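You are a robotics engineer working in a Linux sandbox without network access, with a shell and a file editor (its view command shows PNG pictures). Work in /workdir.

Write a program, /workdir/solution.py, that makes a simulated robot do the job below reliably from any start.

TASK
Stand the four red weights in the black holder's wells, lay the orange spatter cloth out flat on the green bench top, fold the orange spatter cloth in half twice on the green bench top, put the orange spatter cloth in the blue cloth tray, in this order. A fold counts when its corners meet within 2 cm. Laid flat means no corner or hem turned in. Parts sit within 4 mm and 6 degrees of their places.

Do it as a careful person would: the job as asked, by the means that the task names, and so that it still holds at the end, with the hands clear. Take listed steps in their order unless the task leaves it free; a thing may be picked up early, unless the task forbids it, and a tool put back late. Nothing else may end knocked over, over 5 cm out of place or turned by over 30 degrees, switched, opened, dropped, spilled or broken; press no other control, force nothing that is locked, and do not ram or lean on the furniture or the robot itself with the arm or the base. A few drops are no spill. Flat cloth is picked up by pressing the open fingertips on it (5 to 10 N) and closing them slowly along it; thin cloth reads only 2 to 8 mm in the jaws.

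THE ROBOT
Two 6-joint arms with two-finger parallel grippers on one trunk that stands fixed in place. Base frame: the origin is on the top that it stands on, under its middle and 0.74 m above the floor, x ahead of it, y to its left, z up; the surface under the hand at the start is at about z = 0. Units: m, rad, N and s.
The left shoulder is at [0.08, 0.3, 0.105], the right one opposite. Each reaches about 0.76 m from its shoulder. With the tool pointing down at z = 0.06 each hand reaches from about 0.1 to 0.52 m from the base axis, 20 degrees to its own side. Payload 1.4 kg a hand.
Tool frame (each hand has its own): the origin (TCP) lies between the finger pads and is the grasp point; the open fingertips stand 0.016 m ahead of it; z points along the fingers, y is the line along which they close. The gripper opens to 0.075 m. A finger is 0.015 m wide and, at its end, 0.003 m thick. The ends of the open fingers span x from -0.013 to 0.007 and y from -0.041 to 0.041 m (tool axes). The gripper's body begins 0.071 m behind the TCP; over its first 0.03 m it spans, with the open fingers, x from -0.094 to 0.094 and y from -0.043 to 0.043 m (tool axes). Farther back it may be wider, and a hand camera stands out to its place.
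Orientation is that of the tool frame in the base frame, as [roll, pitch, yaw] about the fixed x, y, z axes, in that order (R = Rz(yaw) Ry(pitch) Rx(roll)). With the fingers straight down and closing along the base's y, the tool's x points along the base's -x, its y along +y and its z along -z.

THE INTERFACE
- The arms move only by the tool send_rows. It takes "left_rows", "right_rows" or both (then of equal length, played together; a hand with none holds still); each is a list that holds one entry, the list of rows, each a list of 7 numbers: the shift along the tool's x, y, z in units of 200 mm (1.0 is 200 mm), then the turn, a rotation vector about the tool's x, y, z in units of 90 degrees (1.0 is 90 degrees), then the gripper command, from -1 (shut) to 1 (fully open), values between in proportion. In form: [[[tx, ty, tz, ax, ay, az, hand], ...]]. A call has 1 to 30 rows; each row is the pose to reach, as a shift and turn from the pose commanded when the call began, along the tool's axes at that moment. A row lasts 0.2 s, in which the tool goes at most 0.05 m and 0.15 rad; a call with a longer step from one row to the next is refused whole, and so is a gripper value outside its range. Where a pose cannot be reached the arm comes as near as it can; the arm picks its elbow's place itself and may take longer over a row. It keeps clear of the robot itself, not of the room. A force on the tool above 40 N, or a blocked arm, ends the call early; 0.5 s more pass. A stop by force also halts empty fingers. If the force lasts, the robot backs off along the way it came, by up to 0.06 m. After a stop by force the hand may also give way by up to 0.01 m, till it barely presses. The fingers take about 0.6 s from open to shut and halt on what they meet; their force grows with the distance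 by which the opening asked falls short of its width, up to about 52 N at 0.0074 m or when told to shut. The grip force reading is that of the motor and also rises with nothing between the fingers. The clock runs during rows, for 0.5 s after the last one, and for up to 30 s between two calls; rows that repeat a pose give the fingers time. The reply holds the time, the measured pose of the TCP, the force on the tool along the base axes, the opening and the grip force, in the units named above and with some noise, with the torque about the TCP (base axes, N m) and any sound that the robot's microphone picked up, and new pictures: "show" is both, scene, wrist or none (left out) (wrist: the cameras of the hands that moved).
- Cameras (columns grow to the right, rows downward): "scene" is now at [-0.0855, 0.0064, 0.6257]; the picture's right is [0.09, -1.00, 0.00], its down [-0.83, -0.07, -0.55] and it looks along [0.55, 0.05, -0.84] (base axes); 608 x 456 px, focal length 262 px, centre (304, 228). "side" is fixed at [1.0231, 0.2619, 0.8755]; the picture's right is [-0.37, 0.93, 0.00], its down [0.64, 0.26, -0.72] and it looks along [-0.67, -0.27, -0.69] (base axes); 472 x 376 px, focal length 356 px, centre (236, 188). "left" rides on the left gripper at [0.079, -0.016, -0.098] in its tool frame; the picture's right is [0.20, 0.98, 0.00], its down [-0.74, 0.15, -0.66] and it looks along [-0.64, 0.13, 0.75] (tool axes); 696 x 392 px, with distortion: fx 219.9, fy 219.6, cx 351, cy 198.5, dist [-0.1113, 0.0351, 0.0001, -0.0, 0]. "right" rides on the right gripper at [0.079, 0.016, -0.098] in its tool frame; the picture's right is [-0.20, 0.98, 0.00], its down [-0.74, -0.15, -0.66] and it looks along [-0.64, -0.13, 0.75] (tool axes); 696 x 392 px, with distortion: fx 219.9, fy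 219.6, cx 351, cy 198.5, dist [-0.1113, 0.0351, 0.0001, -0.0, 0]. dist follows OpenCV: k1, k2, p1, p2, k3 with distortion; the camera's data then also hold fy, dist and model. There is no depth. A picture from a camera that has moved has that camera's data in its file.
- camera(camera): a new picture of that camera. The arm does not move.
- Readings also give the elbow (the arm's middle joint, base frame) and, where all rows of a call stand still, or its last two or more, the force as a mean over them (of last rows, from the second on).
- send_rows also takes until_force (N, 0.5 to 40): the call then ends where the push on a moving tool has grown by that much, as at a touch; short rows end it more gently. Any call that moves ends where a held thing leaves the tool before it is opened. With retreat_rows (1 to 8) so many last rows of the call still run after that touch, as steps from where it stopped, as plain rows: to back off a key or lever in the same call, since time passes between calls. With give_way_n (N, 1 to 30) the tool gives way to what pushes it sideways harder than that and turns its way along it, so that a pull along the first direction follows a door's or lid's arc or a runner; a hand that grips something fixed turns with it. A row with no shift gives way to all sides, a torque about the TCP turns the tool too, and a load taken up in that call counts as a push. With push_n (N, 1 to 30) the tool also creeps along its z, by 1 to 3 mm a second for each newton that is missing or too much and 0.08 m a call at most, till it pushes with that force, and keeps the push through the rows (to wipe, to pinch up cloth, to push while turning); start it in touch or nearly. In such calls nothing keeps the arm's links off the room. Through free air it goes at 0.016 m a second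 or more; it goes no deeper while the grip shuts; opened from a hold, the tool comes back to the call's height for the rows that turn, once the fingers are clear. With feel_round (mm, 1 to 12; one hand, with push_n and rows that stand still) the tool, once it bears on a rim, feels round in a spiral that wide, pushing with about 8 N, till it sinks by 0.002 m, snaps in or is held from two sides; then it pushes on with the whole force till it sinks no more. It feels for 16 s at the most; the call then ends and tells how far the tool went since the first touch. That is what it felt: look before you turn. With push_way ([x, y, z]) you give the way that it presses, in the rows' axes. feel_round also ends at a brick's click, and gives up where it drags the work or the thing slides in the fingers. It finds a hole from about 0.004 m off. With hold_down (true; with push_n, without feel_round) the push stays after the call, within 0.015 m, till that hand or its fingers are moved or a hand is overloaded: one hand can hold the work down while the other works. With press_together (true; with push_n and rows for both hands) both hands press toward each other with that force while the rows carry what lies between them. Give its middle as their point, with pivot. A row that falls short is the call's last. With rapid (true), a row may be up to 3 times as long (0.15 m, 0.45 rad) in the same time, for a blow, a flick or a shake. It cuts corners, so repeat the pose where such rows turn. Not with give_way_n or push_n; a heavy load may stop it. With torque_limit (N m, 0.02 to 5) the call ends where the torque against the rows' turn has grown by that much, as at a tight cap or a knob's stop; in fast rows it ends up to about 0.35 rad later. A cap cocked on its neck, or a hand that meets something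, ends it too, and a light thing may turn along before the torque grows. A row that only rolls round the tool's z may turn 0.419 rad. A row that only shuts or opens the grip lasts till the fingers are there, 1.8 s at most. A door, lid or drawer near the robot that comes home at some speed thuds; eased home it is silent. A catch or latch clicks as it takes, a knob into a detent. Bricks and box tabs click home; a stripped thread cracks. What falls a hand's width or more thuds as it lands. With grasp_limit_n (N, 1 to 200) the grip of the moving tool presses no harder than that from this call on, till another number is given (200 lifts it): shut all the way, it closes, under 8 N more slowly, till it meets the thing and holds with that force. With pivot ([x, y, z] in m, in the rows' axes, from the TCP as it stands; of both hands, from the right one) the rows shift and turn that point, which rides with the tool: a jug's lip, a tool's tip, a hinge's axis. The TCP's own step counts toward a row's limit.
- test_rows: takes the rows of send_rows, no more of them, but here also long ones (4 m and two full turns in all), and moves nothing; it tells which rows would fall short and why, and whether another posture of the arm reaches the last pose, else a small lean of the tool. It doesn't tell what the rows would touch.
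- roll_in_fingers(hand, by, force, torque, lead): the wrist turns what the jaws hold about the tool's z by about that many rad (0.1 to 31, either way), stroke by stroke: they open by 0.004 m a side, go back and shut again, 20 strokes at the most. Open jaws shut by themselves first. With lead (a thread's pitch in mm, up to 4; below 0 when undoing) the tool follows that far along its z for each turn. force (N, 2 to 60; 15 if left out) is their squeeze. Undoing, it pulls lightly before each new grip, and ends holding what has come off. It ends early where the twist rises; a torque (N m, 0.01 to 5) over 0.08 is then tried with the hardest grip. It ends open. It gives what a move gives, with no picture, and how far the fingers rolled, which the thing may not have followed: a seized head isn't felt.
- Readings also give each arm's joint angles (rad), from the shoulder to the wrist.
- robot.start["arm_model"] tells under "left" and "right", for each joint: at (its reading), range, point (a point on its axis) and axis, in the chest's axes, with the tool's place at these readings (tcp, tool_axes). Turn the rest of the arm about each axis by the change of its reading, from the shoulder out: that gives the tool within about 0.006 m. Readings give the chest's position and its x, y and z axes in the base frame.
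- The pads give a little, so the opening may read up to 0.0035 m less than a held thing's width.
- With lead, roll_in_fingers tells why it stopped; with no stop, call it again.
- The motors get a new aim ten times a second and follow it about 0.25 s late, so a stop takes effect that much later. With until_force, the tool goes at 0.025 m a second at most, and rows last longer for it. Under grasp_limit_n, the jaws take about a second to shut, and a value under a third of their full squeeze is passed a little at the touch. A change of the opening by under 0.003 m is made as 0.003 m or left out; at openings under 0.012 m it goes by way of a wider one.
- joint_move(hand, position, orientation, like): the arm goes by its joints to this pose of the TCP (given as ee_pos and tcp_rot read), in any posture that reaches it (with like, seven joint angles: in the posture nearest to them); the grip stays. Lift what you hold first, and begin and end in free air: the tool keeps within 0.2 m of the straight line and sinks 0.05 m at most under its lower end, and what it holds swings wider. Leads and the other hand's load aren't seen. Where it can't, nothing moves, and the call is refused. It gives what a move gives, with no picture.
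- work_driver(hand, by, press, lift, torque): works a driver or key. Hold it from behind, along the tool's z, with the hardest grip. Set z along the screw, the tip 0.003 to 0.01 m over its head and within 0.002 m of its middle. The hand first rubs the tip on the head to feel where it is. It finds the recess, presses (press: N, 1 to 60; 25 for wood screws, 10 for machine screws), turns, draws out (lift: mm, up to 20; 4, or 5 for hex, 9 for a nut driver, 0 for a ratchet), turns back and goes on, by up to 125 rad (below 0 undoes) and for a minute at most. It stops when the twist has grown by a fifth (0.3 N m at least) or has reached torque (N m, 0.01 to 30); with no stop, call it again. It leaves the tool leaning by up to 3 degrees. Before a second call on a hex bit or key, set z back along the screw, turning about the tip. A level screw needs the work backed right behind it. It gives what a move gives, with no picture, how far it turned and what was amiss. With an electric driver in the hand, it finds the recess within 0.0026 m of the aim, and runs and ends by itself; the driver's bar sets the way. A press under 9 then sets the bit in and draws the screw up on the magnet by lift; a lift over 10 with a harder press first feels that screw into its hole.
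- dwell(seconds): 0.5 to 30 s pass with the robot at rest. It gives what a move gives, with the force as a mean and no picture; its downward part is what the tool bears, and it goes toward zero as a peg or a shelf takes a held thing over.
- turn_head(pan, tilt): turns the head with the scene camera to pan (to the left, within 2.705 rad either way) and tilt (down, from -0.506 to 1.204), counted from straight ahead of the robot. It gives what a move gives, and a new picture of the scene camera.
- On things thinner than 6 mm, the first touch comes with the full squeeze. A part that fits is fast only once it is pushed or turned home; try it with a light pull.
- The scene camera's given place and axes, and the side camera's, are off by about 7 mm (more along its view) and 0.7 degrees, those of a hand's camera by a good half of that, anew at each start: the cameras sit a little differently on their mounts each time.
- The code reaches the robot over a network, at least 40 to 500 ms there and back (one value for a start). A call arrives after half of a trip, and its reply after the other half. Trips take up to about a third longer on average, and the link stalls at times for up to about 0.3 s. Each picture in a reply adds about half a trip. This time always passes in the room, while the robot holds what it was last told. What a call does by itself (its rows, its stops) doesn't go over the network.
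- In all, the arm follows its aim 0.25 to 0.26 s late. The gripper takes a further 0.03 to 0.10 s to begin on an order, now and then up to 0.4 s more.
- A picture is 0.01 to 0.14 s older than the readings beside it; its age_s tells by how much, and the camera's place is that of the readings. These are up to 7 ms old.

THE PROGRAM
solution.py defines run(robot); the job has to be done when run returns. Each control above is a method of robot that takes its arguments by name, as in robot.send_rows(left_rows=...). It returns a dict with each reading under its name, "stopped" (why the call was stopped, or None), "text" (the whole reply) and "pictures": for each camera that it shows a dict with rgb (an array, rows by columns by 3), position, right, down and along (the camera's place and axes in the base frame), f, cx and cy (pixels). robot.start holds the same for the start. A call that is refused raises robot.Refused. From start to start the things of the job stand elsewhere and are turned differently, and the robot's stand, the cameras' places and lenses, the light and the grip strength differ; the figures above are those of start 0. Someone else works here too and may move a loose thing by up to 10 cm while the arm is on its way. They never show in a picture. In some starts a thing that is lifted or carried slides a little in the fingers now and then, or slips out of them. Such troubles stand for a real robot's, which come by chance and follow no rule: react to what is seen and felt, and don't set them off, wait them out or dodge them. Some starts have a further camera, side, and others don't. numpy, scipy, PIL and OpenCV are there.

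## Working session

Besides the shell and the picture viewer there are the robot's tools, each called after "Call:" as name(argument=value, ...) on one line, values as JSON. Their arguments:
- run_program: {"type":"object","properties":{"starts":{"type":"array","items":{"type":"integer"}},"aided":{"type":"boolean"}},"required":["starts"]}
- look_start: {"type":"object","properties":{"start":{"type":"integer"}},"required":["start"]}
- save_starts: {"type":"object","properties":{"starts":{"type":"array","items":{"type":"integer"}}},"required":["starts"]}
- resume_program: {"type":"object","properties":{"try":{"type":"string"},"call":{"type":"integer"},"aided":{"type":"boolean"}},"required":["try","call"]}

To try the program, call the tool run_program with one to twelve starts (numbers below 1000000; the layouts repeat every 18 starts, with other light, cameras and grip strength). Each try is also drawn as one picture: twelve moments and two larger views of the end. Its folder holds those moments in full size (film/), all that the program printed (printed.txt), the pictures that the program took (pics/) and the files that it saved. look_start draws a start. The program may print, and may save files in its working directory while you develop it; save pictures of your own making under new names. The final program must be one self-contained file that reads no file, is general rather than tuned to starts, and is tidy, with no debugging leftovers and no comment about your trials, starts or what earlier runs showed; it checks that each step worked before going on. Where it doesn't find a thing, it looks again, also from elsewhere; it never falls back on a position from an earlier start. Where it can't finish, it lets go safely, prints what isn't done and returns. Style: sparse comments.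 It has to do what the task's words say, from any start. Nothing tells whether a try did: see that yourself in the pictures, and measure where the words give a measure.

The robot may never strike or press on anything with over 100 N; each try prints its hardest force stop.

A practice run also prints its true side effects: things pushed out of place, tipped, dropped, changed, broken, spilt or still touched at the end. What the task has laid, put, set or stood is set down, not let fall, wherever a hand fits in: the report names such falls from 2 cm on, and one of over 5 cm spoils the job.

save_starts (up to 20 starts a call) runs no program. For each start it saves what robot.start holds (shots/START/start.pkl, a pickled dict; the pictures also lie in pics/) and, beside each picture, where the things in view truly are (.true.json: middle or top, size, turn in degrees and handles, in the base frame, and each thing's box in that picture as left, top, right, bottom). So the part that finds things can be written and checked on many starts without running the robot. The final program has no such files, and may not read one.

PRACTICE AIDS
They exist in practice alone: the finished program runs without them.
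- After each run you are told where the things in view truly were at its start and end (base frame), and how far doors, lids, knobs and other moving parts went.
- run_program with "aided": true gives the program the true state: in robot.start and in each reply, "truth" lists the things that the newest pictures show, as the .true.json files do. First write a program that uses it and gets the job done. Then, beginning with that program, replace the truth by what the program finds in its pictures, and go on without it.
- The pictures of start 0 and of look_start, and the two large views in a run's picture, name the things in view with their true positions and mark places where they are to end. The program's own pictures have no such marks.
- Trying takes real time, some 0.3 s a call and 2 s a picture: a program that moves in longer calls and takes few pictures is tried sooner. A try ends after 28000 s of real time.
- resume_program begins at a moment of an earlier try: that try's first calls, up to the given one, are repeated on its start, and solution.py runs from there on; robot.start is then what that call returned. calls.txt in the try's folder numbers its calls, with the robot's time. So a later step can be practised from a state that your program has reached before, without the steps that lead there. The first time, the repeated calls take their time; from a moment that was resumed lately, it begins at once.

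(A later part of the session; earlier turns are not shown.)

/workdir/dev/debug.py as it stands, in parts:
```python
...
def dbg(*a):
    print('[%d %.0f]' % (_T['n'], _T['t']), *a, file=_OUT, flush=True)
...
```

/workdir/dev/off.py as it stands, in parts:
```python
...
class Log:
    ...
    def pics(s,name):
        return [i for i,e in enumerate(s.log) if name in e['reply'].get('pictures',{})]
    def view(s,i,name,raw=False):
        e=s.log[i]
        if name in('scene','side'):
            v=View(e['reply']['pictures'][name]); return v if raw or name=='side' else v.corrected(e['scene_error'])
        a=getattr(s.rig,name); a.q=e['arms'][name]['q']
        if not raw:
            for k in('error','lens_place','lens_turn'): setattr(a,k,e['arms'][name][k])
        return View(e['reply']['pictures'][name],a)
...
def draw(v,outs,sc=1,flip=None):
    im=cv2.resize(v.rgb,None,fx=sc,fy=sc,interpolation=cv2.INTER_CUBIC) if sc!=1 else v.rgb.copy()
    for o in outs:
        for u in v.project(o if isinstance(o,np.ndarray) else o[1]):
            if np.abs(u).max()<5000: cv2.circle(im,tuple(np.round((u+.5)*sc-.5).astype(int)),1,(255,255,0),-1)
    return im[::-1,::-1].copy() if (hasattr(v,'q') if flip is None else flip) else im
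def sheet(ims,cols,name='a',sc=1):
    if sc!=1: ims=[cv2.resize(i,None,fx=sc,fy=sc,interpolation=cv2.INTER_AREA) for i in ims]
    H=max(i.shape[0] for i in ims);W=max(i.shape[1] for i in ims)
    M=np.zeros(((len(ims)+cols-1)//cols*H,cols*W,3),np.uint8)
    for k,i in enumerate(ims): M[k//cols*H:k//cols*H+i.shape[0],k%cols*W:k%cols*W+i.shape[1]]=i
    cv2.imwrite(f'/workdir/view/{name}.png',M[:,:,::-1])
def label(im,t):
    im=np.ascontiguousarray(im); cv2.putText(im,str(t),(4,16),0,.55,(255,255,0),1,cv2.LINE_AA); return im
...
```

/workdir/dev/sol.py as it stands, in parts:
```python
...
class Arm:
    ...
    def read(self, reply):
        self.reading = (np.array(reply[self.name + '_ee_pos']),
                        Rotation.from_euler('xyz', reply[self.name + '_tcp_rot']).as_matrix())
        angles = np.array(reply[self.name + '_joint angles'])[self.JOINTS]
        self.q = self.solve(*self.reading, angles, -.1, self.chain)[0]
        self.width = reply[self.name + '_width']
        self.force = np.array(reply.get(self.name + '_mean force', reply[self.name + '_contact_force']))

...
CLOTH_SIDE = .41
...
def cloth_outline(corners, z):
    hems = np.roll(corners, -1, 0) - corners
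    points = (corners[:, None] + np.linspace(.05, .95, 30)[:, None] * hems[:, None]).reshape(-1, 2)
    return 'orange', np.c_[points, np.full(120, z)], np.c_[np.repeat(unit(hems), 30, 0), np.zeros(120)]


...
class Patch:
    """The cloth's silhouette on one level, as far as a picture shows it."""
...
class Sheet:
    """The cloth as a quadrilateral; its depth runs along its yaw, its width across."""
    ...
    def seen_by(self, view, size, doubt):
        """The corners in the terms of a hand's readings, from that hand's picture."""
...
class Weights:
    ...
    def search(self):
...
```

Call:
run_program(starts=[0,1,2,3,4,5,6,7,8,9,11,17], aided=true)

```text
start 0: the program ran to its end; ended at 642 s after 228 calls; force stops 0; side effects: none; picture: runs/032_start0/film.png
truly, at the start (base frame, m): red cloth weight middle [0.548, -0.45, 0.023], turned 55.0 degrees; red cloth weight middle [0.45, -0.443, 0.023], turned -7.0 degrees; red cloth weight middle [0.445, -0.352, 0.023], turned 62.0 degrees; red cloth weight middle [0.568, -0.256, 0.023], turned -40.0 degrees; orange spatter cloth middle [0.322, -0.056, 0.022], its own corners [[0.328, -0.189, 0.001], [0.403, -0.066, 0.002], [0.209, 0.06, 0.001], [0.334, -0.161, 0.05]], 19% lying open; green bench top top [0.235, 0.0, 0.0], turned 90.0 degrees; cloth tray top [0.287, 0.364, 0.004], turned 91.0 degrees; blue cloth tray middle [0.287, 0.364, 0.015], turned 91.0 degrees
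truly, at the end (base frame, m): red cloth weight middle [0.347, -0.397, 0.028], turned 54.0 degrees; red cloth weight middle [0.272, -0.396, 0.028], turned -10.0 degrees; red cloth weight middle [0.272, -0.322, 0.028], turned 64.0 degrees; red cloth weight middle [0.346, -0.323, 0.028], turned -49.0 degrees; orange spatter cloth middle [0.376, -0.015, 0.001], its own corners [[0.166, -0.216, 0.003], [0.582, -0.218, 0.001], [0.587, 0.189, 0.001], [0.174, 0.184, 0.001]], 98% lying open; green bench top top [0.235, 0.0, 0.0], turned 90.0 degrees; cloth tray top [0.287, 0.364, 0.004], turned 91.0 degrees; blue cloth tray middle [0.287, 0.364, 0.015], turned 91.0 degrees
Stopped: debug limit. Not done: spread the cloth, fold it twice and put it in the tray.

start 1: the program ran to its end; ended at 824 s after 326 calls; force stops 0; side effects: none; picture: runs/032_start1/film.png
truly, at the start (base frame, m): red cloth weight middle [0.499, -0.192, 0.023], turned -36.0 degrees; red cloth weight middle [0.557, -0.262, 0.023], turned 120.0 degrees; red cloth weight middle [0.412, -0.509, 0.023], turned 145.0 degrees; red cloth weight middle [0.473, -0.312, 0.023], turned -109.0 degrees; orange spatter cloth middle [0.394, 0.073, 0.024], its own corners [[0.401, -0.055, 0.001], [0.475, 0.066, 0.004], [0.268, 0.187, 0.001], [0.388, -0.025, 0.05]], 17% lying open; green bench top top [0.235, 0.05, 0.0], turned 90.0 degrees; cloth tray top [0.263, 0.353, 0.004], turned 91.0 degrees; blue cloth tray middle [0.263, 0.353, 0.015], turned 91.0 degrees
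truly, at the end (base frame, m): red cloth weight middle [0.272, -0.346, 0.028], turned -62.0 degrees; red cloth weight middle [0.346, -0.274, 0.028], turned 121.0 degrees; red cloth weight middle [0.346, -0.346, 0.028], turned 165.0 degrees; red cloth weight middle [0.272, -0.272, 0.028], turned -100.0 degrees; orange spatter cloth middle [0.342, -0.018, 0.002], its own corners [[0.447, -0.223, 0.007], [0.43, -0.228, 0.001], [0.444, 0.185, 0.001], [0.433, 0.187, 0.008]], 50% lying open; green bench top top [0.235, 0.05, 0.0], turned 90.0 degrees; cloth tray top [0.263, 0.353, 0.004], turned 91.0 degrees; blue cloth tray middle [0.263, 0.353, 0.015], turned 91.0 degrees
Stopped: debug limit. Not done: spread the cloth, fold it twice and put it in the tray.

start 2: the program ran to its end; ended at 1050 s after 418 calls; force stops 1, the hardest at 40 N; side effects: none; picture: runs/032_start2/film.png
truly, at the start (base frame, m): red cloth weight middle [0.511, -0.335, 0.023], turned -71.0 degrees; red cloth weight middle [0.439, -0.447, 0.023], turned -56.0 degrees; red cloth weight middle [0.495, -0.203, 0.023], turned 44.0 degrees; red cloth weight middle [0.425, -0.185, 0.023], turned -167.0 degrees; orange spatter cloth middle [0.365, -0.035, 0.02], its own corners [[0.427, -0.138, 0.001], [0.432, 0.008, 0.001], [0.202, 0.011, 0.001], [0.389, -0.151, 0.024]], 19% lying open; green bench top top [0.235, 0.05, 0.0], turned 90.0 degrees; cloth tray top [0.286, 0.501, 0.004], turned 95.0 degrees; blue cloth tray middle [0.286, 0.501, 0.015], turned 95.0 degrees
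truly, at the end (base frame, m): red cloth weight middle [0.346, -0.346, 0.028], turned -75.0 degrees; red cloth weight middle [0.272, -0.273, 0.028], turned -27.0 degrees; red cloth weight middle [0.346, -0.273, 0.028], turned 40.0 degrees; red cloth weight middle [0.272, -0.346, 0.028], turned 159.0 degrees; orange spatter cloth middle [0.372, 0.011, 0.003], its own corners [[0.58, -0.185, 0.001], [0.582, 0.152, 0.001], [0.182, 0.101, 0.001], [0.199, -0.153, 0.027]], 84% lying open; green bench top top [0.235, 0.05, 0.0], turned 90.0 degrees; cloth tray top [0.286, 0.501, 0.004], turned 95.0 degrees; blue cloth tray middle [0.286, 0.501, 0.015], turned 95.0 degrees
Stopped: debug limit. Not done: spread the cloth, fold it twice and put it in the tray.

start 3: the program ran to its end; ended at 633 s after 226 calls; force stops 1, the hardest at 40 N; side effects: none; picture: runs/032_start3/film.png
truly, at the start (base frame, m): red cloth weight middle [0.286, -0.239, 0.023], turned -122.0 degrees; red cloth weight middle [0.351, -0.572, 0.023], turned -141.0 degrees; red cloth weight middle [0.381, -0.317, 0.023], turned -116.0 degrees; red cloth weight middle [0.278, -0.536, 0.023], turned -156.0 degrees; orange spatter cloth middle [0.331, -0.029, 0.023], its own corners [[0.314, -0.159, 0.001], [0.412, -0.056, 0.002], [0.227, 0.111, 0.001], [0.318, -0.126, 0.032]], 19% lying open; green bench top top [0.185, 0.0, 0.0], turned 90.0 degrees; cloth tray top [0.323, 0.399, 0.004], turned 101.0 degrees; blue cloth tray middle [0.323, 0.399, 0.015], turned 101.0 degrees
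truly, at the end (base frame, m): red cloth weight middle [0.296, -0.323, 0.028], turned -142.0 degrees; red cloth weight middle [0.296, -0.396, 0.028], turned -120.0 degrees; red cloth weight middle [0.222, -0.323, 0.028], turned -149.0 degrees; red cloth weight middle [0.222, -0.396, 0.028], turned -168.0 degrees; orange spatter cloth middle [0.329, -0.018, 0.003], its own corners [[0.193, -0.142, 0.001], [0.54, -0.144, 0.001], [0.533, 0.186, 0.001], [0.121, 0.169, 0.001]], 86% lying open; green bench top top [0.185, 0.0, 0.0], turned 90.0 degrees; cloth tray top [0.323, 0.399, 0.004], turned 101.0 degrees; blue cloth tray middle [0.323, 0.399, 0.015], turned 101.0 degrees
Stopped: debug limit. Not done: spread the cloth, fold it twice and put it in the tray.

start 4: the program ran to its end; ended at 523 s after 210 calls; force stops 0; side effects: none; picture: runs/032_start4/film.png
truly, at the start (base frame, m): red cloth weight middle [0.549, -0.44, 0.023], turned 17.0 degrees; red cloth weight middle [0.456, -0.284, 0.023], turned -47.0 degrees; red cloth weight middle [0.447, -0.485, 0.023], turned 80.0 degrees; red cloth weight middle [0.358, -0.237, 0.023], turned -52.0 degrees; orange spatter cloth middle [0.274, 0.051, 0.023], its own corners [[0.292, -0.084, 0.001], [0.354, 0.044, 0.005], [0.164, 0.094, 0.001], [0.285, -0.023, 0.044]], 18% lying open; green bench top top [0.235, 0.0, 0.0], turned 90.0 degrees; cloth tray top [0.325, 0.366, 0.004], turned 119.0 degrees; blue cloth tray middle [0.325, 0.366, 0.015], turned 119.0 degrees
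truly, at the end (base frame, m): red cloth weight middle [0.346, -0.396, 0.028], turned 15.0 degrees; red cloth weight middle [0.272, -0.396, 0.028], turned -68.0 degrees; red cloth weight middle [0.345, -0.323, 0.028], turned 101.0 degrees; red cloth weight middle [0.272, -0.322, 0.028], turned -69.0 degrees; orange spatter cloth middle [0.341, -0.068, 0.002], its own corners [[0.425, -0.278, 0.002], [0.455, -0.273, 0.003], [0.453, 0.142, 0.001], [0.422, 0.135, 0.001]], 55% lying open; green bench top top [0.235, 0.0, 0.0], turned 90.0 degrees; cloth tray top [0.325, 0.366, 0.004], turned 119.0 degrees; blue cloth tray middle [0.325, 0.366, 0.015], turned 119.0 degrees
Stopped: debug limit. Not done: spread the cloth, fold it twice and put it in the tray.

start 5: the program ran to its end; ended at 637 s after 235 calls; force stops 2, the hardest at 40 N; side effects: none; picture: runs/032_start5/film.png
truly, at the start (base frame, m): red cloth weight middle [0.529, -0.487, 0.023], turned 61.0 degrees; red cloth weight middle [0.424, -0.319, 0.023], turned 14.0 degrees; red cloth weight middle [0.55, -0.339, 0.023], turned -96.0 degrees; red cloth weight middle [0.447, -0.489, 0.023], turned -85.0 degrees; orange spatter cloth middle [0.267, -0.036, 0.022], its own corners [[0.352, -0.146, 0.001], [0.344, 0.004, 0.001], [0.099, -0.026, 0.001], [0.316, -0.149, 0.002]], 20% lying open; green bench top top [0.235, -0.05, 0.0], turned 90.0 degrees; cloth tray top [0.339, 0.357, 0.004], turned 70.0 degrees; blue cloth tray middle [0.339, 0.357, 0.015], turned 70.0 degrees
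truly, at the end (base frame, m): red cloth weight middle [0.345, -0.447, 0.028], turned 56.0 degrees; red cloth weight middle [0.272, -0.373, 0.028], turned -1.0 degrees; red cloth weight middle [0.346, -0.374, 0.028], turned -105.0 degrees; red cloth weight middle [0.274, -0.446, 0.028], turned -92.0 degrees; orange spatter cloth middle [0.384, -0.055, 0.002], its own corners [[0.615, 0.046, 0.001], [0.232, 0.034, 0.006], [0.134, -0.2, 0.002], [0.532, -0.292, 0.001]], 85% lying open; green bench top top [0.235, -0.05, 0.0], turned 90.0 degrees; cloth tray top [0.339, 0.357, 0.004], turned 70.0 degrees; blue cloth tray middle [0.339, 0.357, 0.015], turned 70.0 degrees
Stopped: debug limit. Not done: spread the cloth, fold it twice and put it in the tray.

start 6: the program ran to its end; ended at 784 s after 298 calls; force stops 1, the hardest at 40 N; side effects: none; picture: runs/032_start6/film.png
truly, at the start (base frame, m): red cloth weight middle [0.449, -0.206, 0.023], turned -71.0 degrees; red cloth weight middle [0.51, -0.119, 0.023], turned 10.0 degrees; red cloth weight middle [0.441, -0.109, 0.023], turned 30.0 degrees; red cloth weight middle [0.529, -0.019, 0.023], turned -167.0 degrees; orange spatter cloth middle [0.38, 0.248, 0.023], its own corners [[0.424, 0.125, 0.001], [0.463, 0.265, 0.001], [0.233, 0.319, 0.001], [0.421, 0.141, 0.027]], 16% lying open; green bench top top [0.235, 0.25, 0.0], turned 90.0 degrees; cloth tray top [0.274, 0.555, 0.004], turned 105.0 degrees; blue cloth tray middle [0.274, 0.555, 0.015], turned 105.0 degrees
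truly, at the end (base frame, m): red cloth weight middle [0.272, -0.148, 0.028], turned -48.0 degrees; red cloth weight middle [0.347, -0.146, 0.028], turned 16.0 degrees; red cloth weight middle [0.272, -0.074, 0.028], turned 51.0 degrees; red cloth weight middle [0.346, -0.074, 0.028], turned -157.0 degrees; orange spatter cloth middle [0.368, 0.185, 0.002], its own corners [[0.153, 0.379, 0.001], [0.196, -0.013, 0.001], [0.589, -0.003, 0.005], [0.565, 0.395, 0.001]], 97% lying open; green bench top top [0.235, 0.25, 0.0], turned 90.0 degrees; cloth tray top [0.274, 0.555, 0.004], turned 105.0 degrees; blue cloth tray middle [0.274, 0.555, 0.015], turned 105.0 degrees
Stopped: debug limit. Not done: spread the cloth, fold it twice and put it in the tray.

start 7: the program ran to its end; ended at 898 s after 356 calls; force stops 2, the hardest at 40 N; side effects: none; picture: runs/032_start7/film.png
truly, at the start (base frame, m): red cloth weight middle [0.454, -0.185, 0.023], turned 54.0 degrees; red cloth weight middle [0.527, -0.259, 0.023], turned 67.0 degrees; red cloth weight middle [0.444, -0.403, 0.023], turned 132.0 degrees; red cloth weight middle [0.426, -0.304, 0.023], turned -68.0 degrees; orange spatter cloth middle [0.355, 0.066, 0.023], its own corners [[0.346, -0.069, 0.001], [0.438, 0.031, 0.001], [0.247, 0.183, 0.001], [0.323, -0.029, 0.036]], 18% lying open; green bench top top [0.235, 0.05, 0.0], turned 90.0 degrees; cloth tray top [0.32, 0.396, 0.004], turned 83.0 degrees; blue cloth tray middle [0.32, 0.396, 0.015], turned 83.0 degrees
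truly, at the end (base frame, m): red cloth weight middle [0.346, -0.346, 0.028], turned 30.0 degrees; red cloth weight middle [0.346, -0.274, 0.028], turned 68.0 degrees; red cloth weight middle [0.272, -0.273, 0.028], turned 154.0 degrees; red cloth weight middle [0.271, -0.346, 0.028], turned -79.0 degrees; orange spatter cloth middle [0.495, -0.008, -0.015], its own corners [[0.611, 0.21, -0.101], [0.295, 0.181, 0.006], [0.319, -0.232, 0.004], [0.654, -0.136, -0.098]], 72% lying open; green bench top top [0.235, 0.05, 0.0], turned 90.0 degrees; cloth tray top [0.329, 0.41, 0.004], turned 86.0 degrees; blue cloth tray middle [0.329, 0.41, 0.015], turned 86.0 degrees
Stopped: debug limit. Not done: spread the cloth, fold it twice and put it in the tray.

start 8: the program ran to its end; ended at 1028 s after 418 calls; force stops 1, the hardest at 40 N; side effects: none; picture: runs/032_start8/film.png
truly, at the start (base frame, m): red cloth weight middle [0.511, -0.265, 0.023], turned -124.0 degrees; red cloth weight middle [0.497, -0.357, 0.023], turned 36.0 degrees; red cloth weight middle [0.529, -0.193, 0.023], turned -121.0 degrees; red cloth weight middle [0.393, -0.461, 0.023], turned 165.0 degrees; orange spatter cloth middle [0.367, 0.081, 0.022], its own corners [[0.417, -0.04, 0.001], [0.457, 0.091, 0.012], [0.239, 0.158, 0.001], [0.388, -0.015, 0.017]], 19% lying open; green bench top top [0.235, 0.05, 0.0], turned 90.0 degrees; cloth tray top [0.377, 0.435, 0.004], turned 60.0 degrees; blue cloth tray middle [0.377, 0.435, 0.015], turned 60.0 degrees
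truly, at the end (base frame, m): red cloth weight middle [0.346, -0.346, 0.028], turned -137.0 degrees; red cloth weight middle [0.272, -0.347, 0.028], turned 27.0 degrees; red cloth weight middle [0.346, -0.273, 0.028], turned -128.0 degrees; red cloth weight middle [0.272, -0.274, 0.028], turned -162.0 degrees; orange spatter cloth middle [0.379, 0.008, 0.002], its own corners [[0.186, -0.207, 0.007], [0.598, -0.184, 0.003], [0.575, 0.228, 0.001], [0.187, 0.19, 0.008]], 98% lying open; green bench top top [0.235, 0.05, 0.0], turned 90.0 degrees; cloth tray top [0.377, 0.435, 0.004], turned 60.0 degrees; blue cloth tray middle [0.377, 0.435, 0.015], turned 60.0 degrees
Stopped: debug limit. Not done: spread the cloth, fold it twice and put it in the tray.

start 9: the program ran to its end; ended at 696 s after 237 calls; force stops 0; side effects: none; picture: runs/032_start9/film.png
truly, at the start (base frame, m): red cloth weight middle [0.427, -0.332, 0.023], turned 91.0 degrees; red cloth weight middle [0.528, -0.212, 0.023], turned 21.0 degrees; red cloth weight middle [0.44, -0.185, 0.023], turned 156.0 degrees; red cloth weight middle [0.398, -0.455, 0.023], turned 24.0 degrees; orange spatter cloth middle [0.334, 0.025, 0.019], its own corners [[0.405, -0.088, 0.001], [0.427, 0.054, 0.001], [0.183, 0.065, 0.001], [0.342, -0.1, 0.001]], 21% lying open; green bench top top [0.235, 0.05, 0.0], turned 90.0 degrees; cloth tray top [0.351, 0.439, 0.004], turned 90.0 degrees; blue cloth tray middle [0.351, 0.439, 0.015], turned 90.0 degrees
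truly, at the end (base frame, m): red cloth weight middle [0.272, -0.346, 0.028], turned 84.0 degrees; red cloth weight middle [0.346, -0.274, 0.028], turned 16.0 degrees; red cloth weight middle [0.346, -0.346, 0.028], turned 131.0 degrees; red cloth weight middle [0.271, -0.273, 0.028], turned 56.0 degrees; orange spatter cloth middle [0.369, 0.007, 0.002], its own corners [[0.169, -0.208, 0.003], [0.583, -0.186, 0.004], [0.571, 0.221, 0.004], [0.159, 0.197, 0.001]], 97% lying open; green bench top top [0.235, 0.05, 0.0], turned 90.0 degrees; cloth tray top [0.351, 0.439, 0.004], turned 90.0 degrees; blue cloth tray middle [0.351, 0.439, 0.015], turned 90.0 degrees
Stopped: debug limit. Not done: spread the cloth, fold it twice and put it in the tray.

start 11: the program ran to its end; ended at 47 s after 18 calls; force stops 0; side effects: none; picture: runs/032_start11/film.png
truly, at the start (base frame, m): red cloth weight middle [0.453, -0.339, 0.023], turned -57.0 degrees; red cloth weight middle [0.444, -0.246, 0.023], turned 156.0 degrees; red cloth weight middle [0.274, -0.233, 0.023], turned 61.0 degrees; red cloth weight middle [0.4, -0.439, 0.023], turned -140.0 degrees; orange spatter cloth middle [0.299, -0.006, 0.021], its own corners [[0.337, -0.127, 0.001], [0.397, 0.0, 0.003], [0.154, 0.066, 0.001], [0.306, -0.109, 0.003]], 20% lying open; green bench top top [0.185, 0.0, 0.0], turned 90.0 degrees; cloth tray top [0.357, 0.269, 0.004], turned 93.0 degrees; blue cloth tray middle [0.357, 0.269, 0.015], turned 93.0 degrees
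truly, at the end (base frame, m): red cloth weight middle [0.453, -0.339, 0.023], turned -57.0 degrees; red cloth weight middle [0.444, -0.246, 0.023], turned 156.0 degrees; red cloth weight middle [0.196, -0.182, 0.023], turned 59.0 degrees; red cloth weight middle [0.4, -0.439, 0.023], turned -140.0 degrees; orange spatter cloth middle [0.299, -0.006, 0.021], its own corners [[0.337, -0.127, 0.001], [0.397, 0.0, 0.003], [0.154, 0.066, 0.001], [0.306, -0.109, 0.003]], 20% lying open; green bench top top [0.185, 0.0, 0.0], turned 90.0 degrees; cloth tray top [0.357, 0.269, 0.004], turned 93.0 degrees; blue cloth tray middle [0.357, 0.269, 0.015], turned 93.0 degrees
Stopped: a weight is out of reach. Not done: stand the weights in the wells; spread the cloth, fold it twice and put it in the tray.

start 17: the program ran to its end; ended at 716 s after 276 calls; force stops 0; side effects: none; picture: runs/032_start17/film.png
truly, at the start (base frame, m): red cloth weight middle [0.535, -0.324, 0.023], turned 81.0 degrees; red cloth weight middle [0.429, -0.316, 0.023], turned -57.0 degrees; red cloth weight middle [0.459, -0.435, 0.023], turned 133.0 degrees; red cloth weight middle [0.426, -0.184, 0.023], turned 166.0 degrees; orange spatter cloth middle [0.232, 0.015, 0.022], its own corners [[0.307, -0.09, 0.001], [0.321, 0.053, 0.001], [0.069, 0.04, 0.001], [0.281, -0.084, 0.011]], 20% lying open; green bench top top [0.235, 0.05, 0.0], turned 90.0 degrees; cloth tray top [0.389, 0.381, 0.004], turned 62.0 degrees; blue cloth tray middle [0.389, 0.381, 0.015], turned 62.0 degrees
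truly, at the end (base frame, m): red cloth weight middle [0.346, -0.346, 0.028], turned 75.0 degrees; red cloth weight middle [0.272, -0.273, 0.028], turned -47.0 degrees; red cloth weight middle [0.347, -0.272, 0.033], turned 158.0 degrees; red cloth weight middle [0.272, -0.346, 0.028], turned 137.0 degrees; orange spatter cloth middle [0.375, -0.019, 0.002], its own corners [[0.588, -0.222, 0.001], [0.178, -0.227, 0.005], [0.168, 0.182, 0.004], [0.57, 0.173, 0.001]], 96% lying open; green bench top top [0.235, 0.05, 0.0], turned 90.0 degrees; cloth tray top [0.389, 0.381, 0.004], turned 62.0 degrees; blue cloth tray middle [0.389, 0.381, 0.015], turned 62.0 degrees
Stopped: debug limit. Not done: spread the cloth, fold it twice and put it in the tray.
```

```bash
cd /workdir; grep -H real runs/032*/dbg.txt | sed 's/.*_start//; s/.dbg.txt//' | tr '\n' ';'; echo; cat > dev/sum.py <<'EOF'
"""one line per cloth round"""
import sys,re,glob
for d in sorted(sum((glob.glob('/workdir/runs/'+a) for a in sys.argv[1:]),[]),key=lambda d:int(d.split('start')[-1])):
    out=[];cur=None
    for l in open(d+'/dbg.txt'):
        m=re.match(r'\[(\d+) (\d+)\]\s+(.*)',l)
        if not m: continue
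        n,t,s=m.groups()
        if s.startswith('SHEET'):
            f=[float(x) for x in re.findall(r'-?\d*\.\d*',s)]
            cur=['%s/%ss'%(n,t),'d%d/%d w%d/%d f%d a%d'%(*[1000*x for x in f[3:8]],100*f[8])+tr]; out.append(cur)
        elif s.startswith('TRUE'):
            g=re.findall(r'\d+',s.split('gaps')[1]); tr=' (%s %s)'%(g[0],g[1]) if int(g[1])<100 else ''
            if int(g[3])<60: tr=' (%s..%s)'%(g[0],g[-1])
            if int(g[-1])<100: tr=' (max %s)'%g[-1]
        elif cur is None: continue
        elif s.startswith('> '):
            k=s.split()[1]
            if k in('take_tip','take_far_end','take_apex','lay_out','fold_once','fold_again','stow','draw_back','slide'): cur.append({'take_tip':'tip','take_far_end':'end','take_apex':'apex','lay_out':'LAY','fold_once':'F1','fold_again':'F2','draw_back':'back'}.get(k,k))
        elif s.startswith('< hem_corners'): cur.append('hem')
        elif s.startswith('< stretch'): cur.append('%.2f'%float(s.split()[2]))
        elif s.startswith('hem'):
            h=[int(x) for x in re.findall(r'\d+',s.split(']')[0])]; cur.append('[%d-%d]'%(min(h),max(h)))
        elif s.startswith('!! Stopped'): cur.append('!'+s[11:75].replace('stopped in row','row').replace('the force on the tool passed its limit at 40 N','FORCE').split('(the r')[0]+'!')
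    print('==',d[-11:])
    for o in out: print(' '.join(o))
EOF
python3 dev/sum.py '032*'
```

```text
0:[228 642] real 1805;1:[326 824] real 2682;11:[18 47] real 63;17:[276 716] real 2422;2:[418 1050] real 3815;3:[226 633] real 2091;4:[210 523] real 1556;5:[235 637] real 1907;6:[298 784] real 2731;7:[356 898] real 3261;8:[418 1028] real 3621;9:[237 696] real 2342;
== /032_start0
53/146s d127/121 w343/276 f50 a17 tip end 0.55 apex 0.41 LAY [284-344] [266-326]
102/282s d336/232 w411/404 f52 a64 back [282-344] slide
106/301s d407/409 w409/399 f53 a94 hem 0.38 LAY [280-290]
122/343s d319/304 w403/411 f17 a73 back [282-290] slide
126/362s d413/410 w409/402 f12 a97 F1 !the cloth is not where it was!
138/396s d413/410 w409/402 f12 a97 F1 !the cloth is not where it was!
150/430s d413/410 w409/402 f12 a97 F1 !the cloth is not where it was!
162/463s d413/411 w409/402 f12 a97 F1 !the cloth is not where it was!
174/497s d413/410 w409/402 f12 a97 F1 !the cloth is not where it was!
186/530s d413/410 w409/402 f12 a97 F1 !the cloth is not where it was!
198/564s d413/411 w409/402 f12 a97 F1 !the cloth is not where it was!
210/597s d413/411 w409/402 f12 a97 F1 !the cloth is not where it was!
222/631s d413/410 w409/402 f12 a97
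== /032_start1
95/232s d132/146 w253/292 f64 a18 tip end 0.54 apex !the cloth is not in the fingers! !the cloth is not in the fingers! !the cloth is not in the fingers! !no second corner could be taken!
163/399s d325/288 w216/166 f85 a20 tip end 0.50 apex 0.40 LAY [294-382] [274-382]
212/513s d333/229 w373/338 f15 a56 back [284-352] slide
216/531s d412/411 w376/341 f27 a86 hem 0.39 LAY [282-304]
234/572s d312/280 w374/341 f16 a60 back [288-314] slide
238/590s d413/414 w389/343 f17 a88 hem 0.39 LAY [258-268]
255/629s d335/330 w402/414 f17 a78 back [262-268] slide
259/646s d410/410 w409/408 f15 a98 F1
274/692s d198/205 w418/415 f9 a49 (13 19) F2 !the cloth is not where it was!
285/722s d198/205 w418/415 f9 a49 (13 19) F2 !the cloth is not where it was!
296/753s d198/205 w418/415 f9 a49 (13 19) F2 !the cloth is not where it was! !left hand out of reach, approached as far as the arm can! !left hand out of reach, approached as far as the arm can! !left hand out of reach, approached as far as the arm can!
309/785s d198/205 w418/415 f9 a49 (13 19) F2 !the cloth is not where it was!
320/815s d198/206 w418/415 f9 a49 (13 19)
== /032_start2
57/140s d303/257 w152/127 f39 a19 tip end 0.58 apex !the cloth is not in the fingers! !right hand out of reach, approached as far as the arm can! !the cloth is not in the fingers! !no second corner could be taken!
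127/325s d318/223 w144/129 f44 a18 tip end 0.50 apex 0.34 LAY [374-410] [374-410] [352-386] !the cloth has not opened!
188/481s d395/282 w212/168 f53 a28 (97 98) tip end 0.56 apex 0.37 LAY [284-554] [270-436]
241/608s d335/307 w340/302 f28 a57 back [274-294] slide
245/626s d406/428 w387/298 f26 a81 tip !row 3 (left hand): the force on the tool passed its l!
257/656s d404/426 w388/298 f28 a80 tip end !the cloth is not in the fingers! 0.48 apex 0.44 !these are not neighbouring corners!
319/803s d343/296 w180/243 f96 a29 tip end 0.54 apex 0.34 LAY [260-284]
366/911s d344/310 w357/372 f39 a67 back [260-284] slide
370/928s d420/404 w363/362 f37 a86 hem 0.36 LAY [270-298]
387/968s d336/291 w365/369 f38 a65 back [274-302] slide
391/985s d416/409 w366/360 f36 a87 hem 0.38 LAY [254-268]
408/1024s d334/344 w361/361 f37 a69 back [258-266] slide
412/1041s d410/411 w368/355 f34 a85
== /032_start3
56/148s d137/140 w284/314 f65 a18 tip end 0.56 apex 0.35 LAY [228-268] [210-250]
105/277s d340/305 w357/385 f36 a68 back [212-250] slide
109/296s d411/407 w368/393 f31 a89 hem 0.36 LAY [218-230]
126/343s d337/309 w354/394 f19 a70 back [218-232] slide
130/361s d410/406 w367/390 f19 a89 hem 0.37 LAY [226-232]
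148/407s d323/311 w393/408 f41 a67 back [228-236] slide
152/426s d411/410 w403/398 f40 a89 hem !row 5 (right hand): the force on the tool passed its !
164/461s d410/411 w403/398 f40 a89 tip !left hand out of reach, approached as far as the arm can!
176/494s d409/411 w403/401 f41 a89 hem 0.38 LAY [200-220]
195/543s d357/313 w361/390 f20 a72 back [202-228] slide
199/561s d414/404 w397/399 f32 a89 hem 0.36 LAY [220-226]
216/604s d325/321 w360/362 f26 a67 back [222-226] slide
220/622s d410/409 w370/353 f24 a86
== /032_start4
54/130s d152/129 w338/284 f57 a17 tip end 0.57 apex 0.39 LAY [262-274]
101/242s d339/320 w362/416 f31 a71 back [262-274] slide
105/260s d412/410 w404/405 f10 a97 slide
109/276s d411/412 w408/402 f11 a97 F1 !the cloth is not where it was!
121/306s d411/411 w408/402 f11 a97 F1 !the cloth is not where it was!
133/337s d411/412 w408/402 f11 a97 F1 !the cloth is not where it was!
145/367s d411/412 w408/402 f11 a97 F1
159/407s d220/218 w416/417 f9 a53 (30 32) F2 !the cloth is not where it was!
168/429s d220/218 w416/417 f8 a53 (30 32) F2 !the cloth is not where it was!
177/450s d220/218 w416/417 f8 a53 (30 32) F2 !the cloth is not where it was!
186/471s d220/218 w416/417 f8 a53 (30 32) F2 !the cloth is not where it was!
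195/492s d220/218 w416/417 f9 a53 (30 32) F2 !the cloth is not where it was!
204/514s d220/218 w416/417 f9 a53 (30 32)
== /032_start5
53/142s d373/259 w137/188 f79 a18 tip !left hand out of reach, approached as far as the arm can!
65/172s d292/292 w145/170 f68 a18 tip !left hand out of reach, approached as far as the arm can!
77/202s d373/260 w137/187 f79 a18 tip !row 3 (left hand): the force on the tool passed its l!
88/230s d326/260 w140/181 f78 a18 tip end 0.51 apex 0.36 LAY [282-324] [262-302] !row 8 (right hand): the force on the tool passed its !
141/374s d340/292 w355/327 f110 a61 back [268-302] slide
145/394s d417/401 w390/394 f78 a84 hem 0.38 LAY [286-336] [264-314]
163/448s d327/270 w373/321 f10 a59 back [282-320] slide
167/467s d416/419 w398/325 f28 a87 hem !left hand out of reach, approached as far as the arm can! !left hand out of reach, approached as far as the arm can! !left hand out of reach, approached as far as the arm can! !left hand out of reach, approached as far as the arm can! !left hand out of reach, approached as far as the arm can!
181/495s d416/419 w398/325 f31 a87 hem !right hand out of reach, approached as far as the arm can!
195/535s d410/407 w397/326 f35 a84 back [150-202] slide
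199/552s d414/419 w392/324 f21 a86 tip !left hand out of reach, approached as far as the arm can! !left hand out of reach, approached as far as the arm can! !left hand out of reach, approached as far as the arm can! !left hand out of reach, approached as far as the arm can!
214/587s d410/417 w392/327 f22 a86 hem !the cloth is not in the fingers!
229/626s d411/408 w390/328 f31 a85
== /032_start6
56/148s d145/134 w262/286 f50 a18 tip end 0.52 apex 0.37 LAY [418-490] !the cloth has not opened!
116/308s d249/320 w172/138 f51 a19 (54 85) tip end !out of reach! !out of reach! !out of reach! !no second corner could be taken!
146/381s d289/333 w166/152 f45 a21 (66 71) tip end !the cloth is not where it was! 0.51 apex 0.34 LAY [286-302]
199/514s d301/312 w376/410 f24 a68 back [290-306] slide
203/534s d402/418 w394/408 f16 a96 hem !row 3 (right hand): the force on the tool passed its !
213/563s d400/418 w397/407 f16 a96 hem !row 25 (left hand): the arm was blocked (arm near the!
222/586s d400/419 w397/407 f16 a96 hem 0.40 LAY [274-284]
240/633s d316/320 w407/409 f14 a75 back [276-284] slide
244/653s d408/417 w404/410 f14 a98 F1 !the cloth is not where it was!
256/684s d408/417 w404/410 f14 a98 F1 !the cloth is not where it was!
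268/714s d408/417 w404/410 f14 a98 F1 !the cloth is not where it was!
280/744s d408/417 w404/410 f14 a98 F1 !the cloth is not where it was!
292/774s d408/417 w404/410 f14 a98
== /032_start7
52/128s d120/170 w274/324 f54 a18 tip end 0.57 apex 0.40 LAY [260-272]
99/234s d340/320 w367/422 f15 a74 back [266-276] slide
103/252s d413/415 w398/410 f33 a97 hem 0.36 LAY [278-282]
118/288s d319/315 w405/413 f16 a74 back [278-282] slide
122/306s d416/414 w408/410 f22 a100 hem 0.43 !these are not neighbouring corners!
143/354s d219/242 w275/296 f114 a25 tip end !right hand out of reach, approached as far as the arm can! 0.57 apex 0.37 LAY [336-580] !the cloth has not opened! !row 9 (left hand): the force on the tool passed its l!
216/546s d249/259 w160/141 f61 a18 (23 95) tip end 0.31 end 0.52 apex 0.40 LAY [260-292]
283/710s d351/282 w406/414 f19 a74 back [266-300] slide
287/728s d400/418 w407/410 f17 a97 hem 0.40 LAY [258-270]
303/765s d349/320 w406/401 f21 a76 back [258-272] slide
307/782s d411/418 w411/409 f21 a98 hem !the cloth is not in the fingers! !row 10 (right hand): the force on the tool passed its!
322/822s d397/415 w396/417 f21 a95 hem 0.40 LAY [310-324] [288-298] !left hand out of reach, approached as far as the arm can!
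350/889s d282/306 w403/416 f28 a68
== /032_start8
55/132s d152/150 w296/315 f64 a16 tip end 0.51 apex !row 4 (right hand): the held thing left the tool; the! 0.38 LAY [258-314] [242-308]
114/276s d366/270 w380/400 f156 a64 back [248-312] slide
118/292s d416/391 w389/399 f124 a87 hem 0.41 LAY !row 21 (left hand): the arm was blocked; the commande!
143/358s d308/322 w179/203 f86 a21 tip !the cloth is not in the fingers!
157/386s d294/356 w178/201 f74 a22 tip end 0.40 end 0.57 apex !row 3 (right hand): the force on the tool passed its ! 0.38 LAY [252-264]
230/564s d352/327 w396/409 f15 a76 back [252-266] slide
234/580s d411/409 w407/405 f16 a96 hem !right hand out of reach, approached as far as the arm can!
248/613s d401/405 w405/410 f167 a93 hem 0.39 LAY !row 21 (left hand): the arm was blocked; the commande!
273/682s d258/209 w302/295 f95 a23 tip end !the cloth is not in the fingers! !the cloth is not in the fingers! 0.43 end 0.46 end 0.54 apex 0.40 LAY [294-318] [266-282]
384/938s d339/311 w397/415 f19 a74 back [266-290] slide
388/954s d411/409 w397/410 f16 a95 hem 0.40 LAY [318-322] [282-294]
408/1003s d294/321 w413/394 f25 a69 back [286-298] slide
412/1020s d413/413 w416/392 f15 a96
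== /032_start9
57/161s d191/139 w280/283 f58 a22 tip end 0.59 apex 0.34 LAY [250-276]
102/281s d362/316 w321/410 f12 a71 back [250-276] slide
106/300s d412/408 w400/402 f66 a89 hem 0.33 LAY [276-282]
123/346s d320/314 w339/382 f12 a66 back [278-282] slide
127/365s d411/409 w347/368 f10 a87 hem 0.35 LAY [272-276]
143/409s d322/320 w336/384 f12 a67 back [276-280] slide
147/428s d413/412 w346/375 f9 a88 hem 0.37 LAY [242-264]
164/473s d361/328 w345/387 f14 a73 back [244-264] slide
168/491s d414/407 w348/375 f8 a87 tip end 0.59 apex 0.41 LAY [254-258]
211/617s d336/342 w397/413 f7 a80 back [254-258] slide
215/635s d412/408 w406/405 f8 a99 slide
219/651s d411/405 w406/403 f7 a98 F1 !the cloth is not where it was!
231/685s d411/405 w407/403 f7 a98
== 032_start11
== 032_start17
57/149s d279/314 w160/111 f47 a20 tip !left hand out of reach, approached as far as the arm can! !left hand out of reach, approached as far as the arm can! !left hand out of reach, approached as far as the arm can! !left hand out of reach, approached as far as the arm can!
70/176s d281/314 w157/116 f46 a20 tip end 0.51 apex 0.39 LAY [278-356] [258-368] [242-378]
122/311s d387/277 w354/303 f34 a58 back [240-358] slide
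126/329s d420/331 w353/327 f56 a65 hem !the cloth is not in the fingers!
141/363s d425/308 w353/299 f41 a66 hem !the cloth is not in the fingers!
157/412s d191/183 w308/270 f74 a25 (49 64) tip !the cloth is not in the fingers!
171/443s d191/183 w307/266 f70 a25 (59 64) tip end 0.55 apex 0.40 LAY [268-306] [252-290]
223/571s d355/292 w398/329 f23 a68 back [254-296] slide
227/588s d410/412 w408/362 f42 a90 hem 0.39 LAY [260-272]
242/626s d325/330 w401/414 f8 a78 back [266-272] slide
246/643s d408/411 w404/404 f10 a98 F1 !the cloth is not where it was!
258/674s d408/411 w405/404 f10 a98 F1 !the cloth is not where it was!
270/706s d409/410 w405/404 f10 a98
```

```bash
cd /workdir/dev && for s in 0 4 6 9 17 1; do grep -B1 "not where it was" ../runs/032_start$s/dbg.txt | grep "  fit" | tail -1 | cut -c1-150; done; python3 - <<'EOF'
from off import *
ims=[]
for s,n in((0,127),(4,110),(6,245),(1,None),(4,None)):
    L=Log('/workdir/runs/032_start%d'%s)
    I=[i for i,e in enumerate(L.log) if e.get('tag','').startswith('%s hover'%n)] if n else [max(L.pics('left')+L.pics('right'))]
    for i in I:
        T=np.array([t for t in L.log[i]['reply']['truth'] if 'spatter' in t['name']][0]['own_corners'])
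        for cam in L.log[i]['reply']['pictures']:
            v=L.view(i,cam); ims.append(label(draw(v,[cloth_outline(T[:,:2],.002)]),'%d %d %s'%(s,L.log[i]['n'],cam)))
sheet(ims,3,sc=.8)
EOF
```

```text
[212 606]   fit [-0.0019  0.0092 -0.0269 -0.0104  0.0005  0.0039  0.      0.0001] [34]
[196 499]   fit [-0.0047  0.0051 -0.0155 -0.0118  0.0042  0.0079 -0.0009  0.0001] [10]
[282 752]   fit [-0.0061 -0.0132  0.0139  0.0009 -0.0045  0.0112  0.0001  0.    ] [34]
[221 660]   fit [ 0.0681 -0.0107 -0.0254 -0.0009 -0.0131  0.009   0.0014 -0.0014] [34]
[260 683]   fit [ 0.0308 -0.0037  0.0154 -0.0044 -0.0057  0.0042  0.0001 -0.    ] [32]
[312 797]   fit [ 0.0858 -0.0302 -0.0807  0.0401 -0.0047 -0.0335 -0.0204  0.0008] [9]
```

View /workdir/view/a.png

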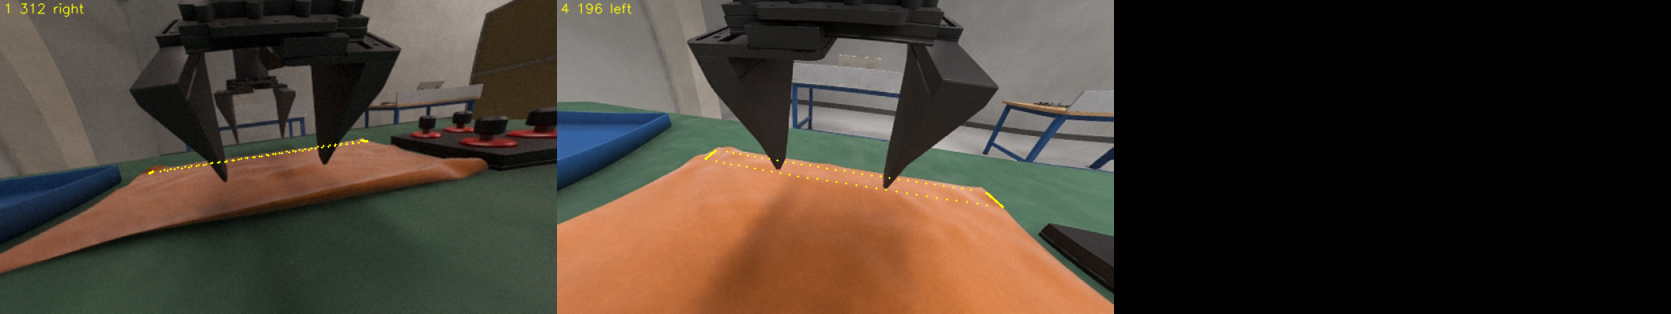

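```bash
cd /workdir/dev && cat > t_seen.py <<'EOF'
from off import *
ims=[]
for s in (0,4,6,9,17,1):
    L=Log('/workdir/runs/032_start%d'%s)
    txt=open('/workdir/runs/032_start%d/dbg.txt'%s).read()
    import re
    n=int(re.search(r'\[(\d+) \d+\] > fold_once',txt).group(1))
    j=[i for i,e in enumerate(L.log) if e['n']==n][0]; sv=L.view(j,'scene'); S=Sheet(sv,Patch(sv))
    i=[i for i in L.pics('left') if i>j][0]
    T=np.array([t for t in L.log[j]['reply']['truth'] if 'spatter' in t['name']][0]['own_corners'])
    for cam in L.log[i]['reply']['pictures']:
        v=L.view(i,cam); ims.append(label(draw(v,[cloth_outline(S.corners,.002)]),'%d %d %s'%(s,L.log[i]['n'],cam)))
        try: print(s,cam,np.round(1000*(S.seen_by(v,np.full(2,CLOTH_SIDE),[.002,.002]).mean(0)-S.centre)))
        except Stopped: print(s,cam,'fail')
sheet(ims,3,sc=.85)
EOF
python3 t_seen.py
```

```text
0 right fail
0 left [11.  5.]
4 right fail
4 left [-2. -2.]
6 right fail
6 left [-3.  9.]
9 right fail
9 left [6. 8.]
17 right [-0. -3.]
17 left fail
1 right [-3. -5.]
1 left [4. 2.]
```

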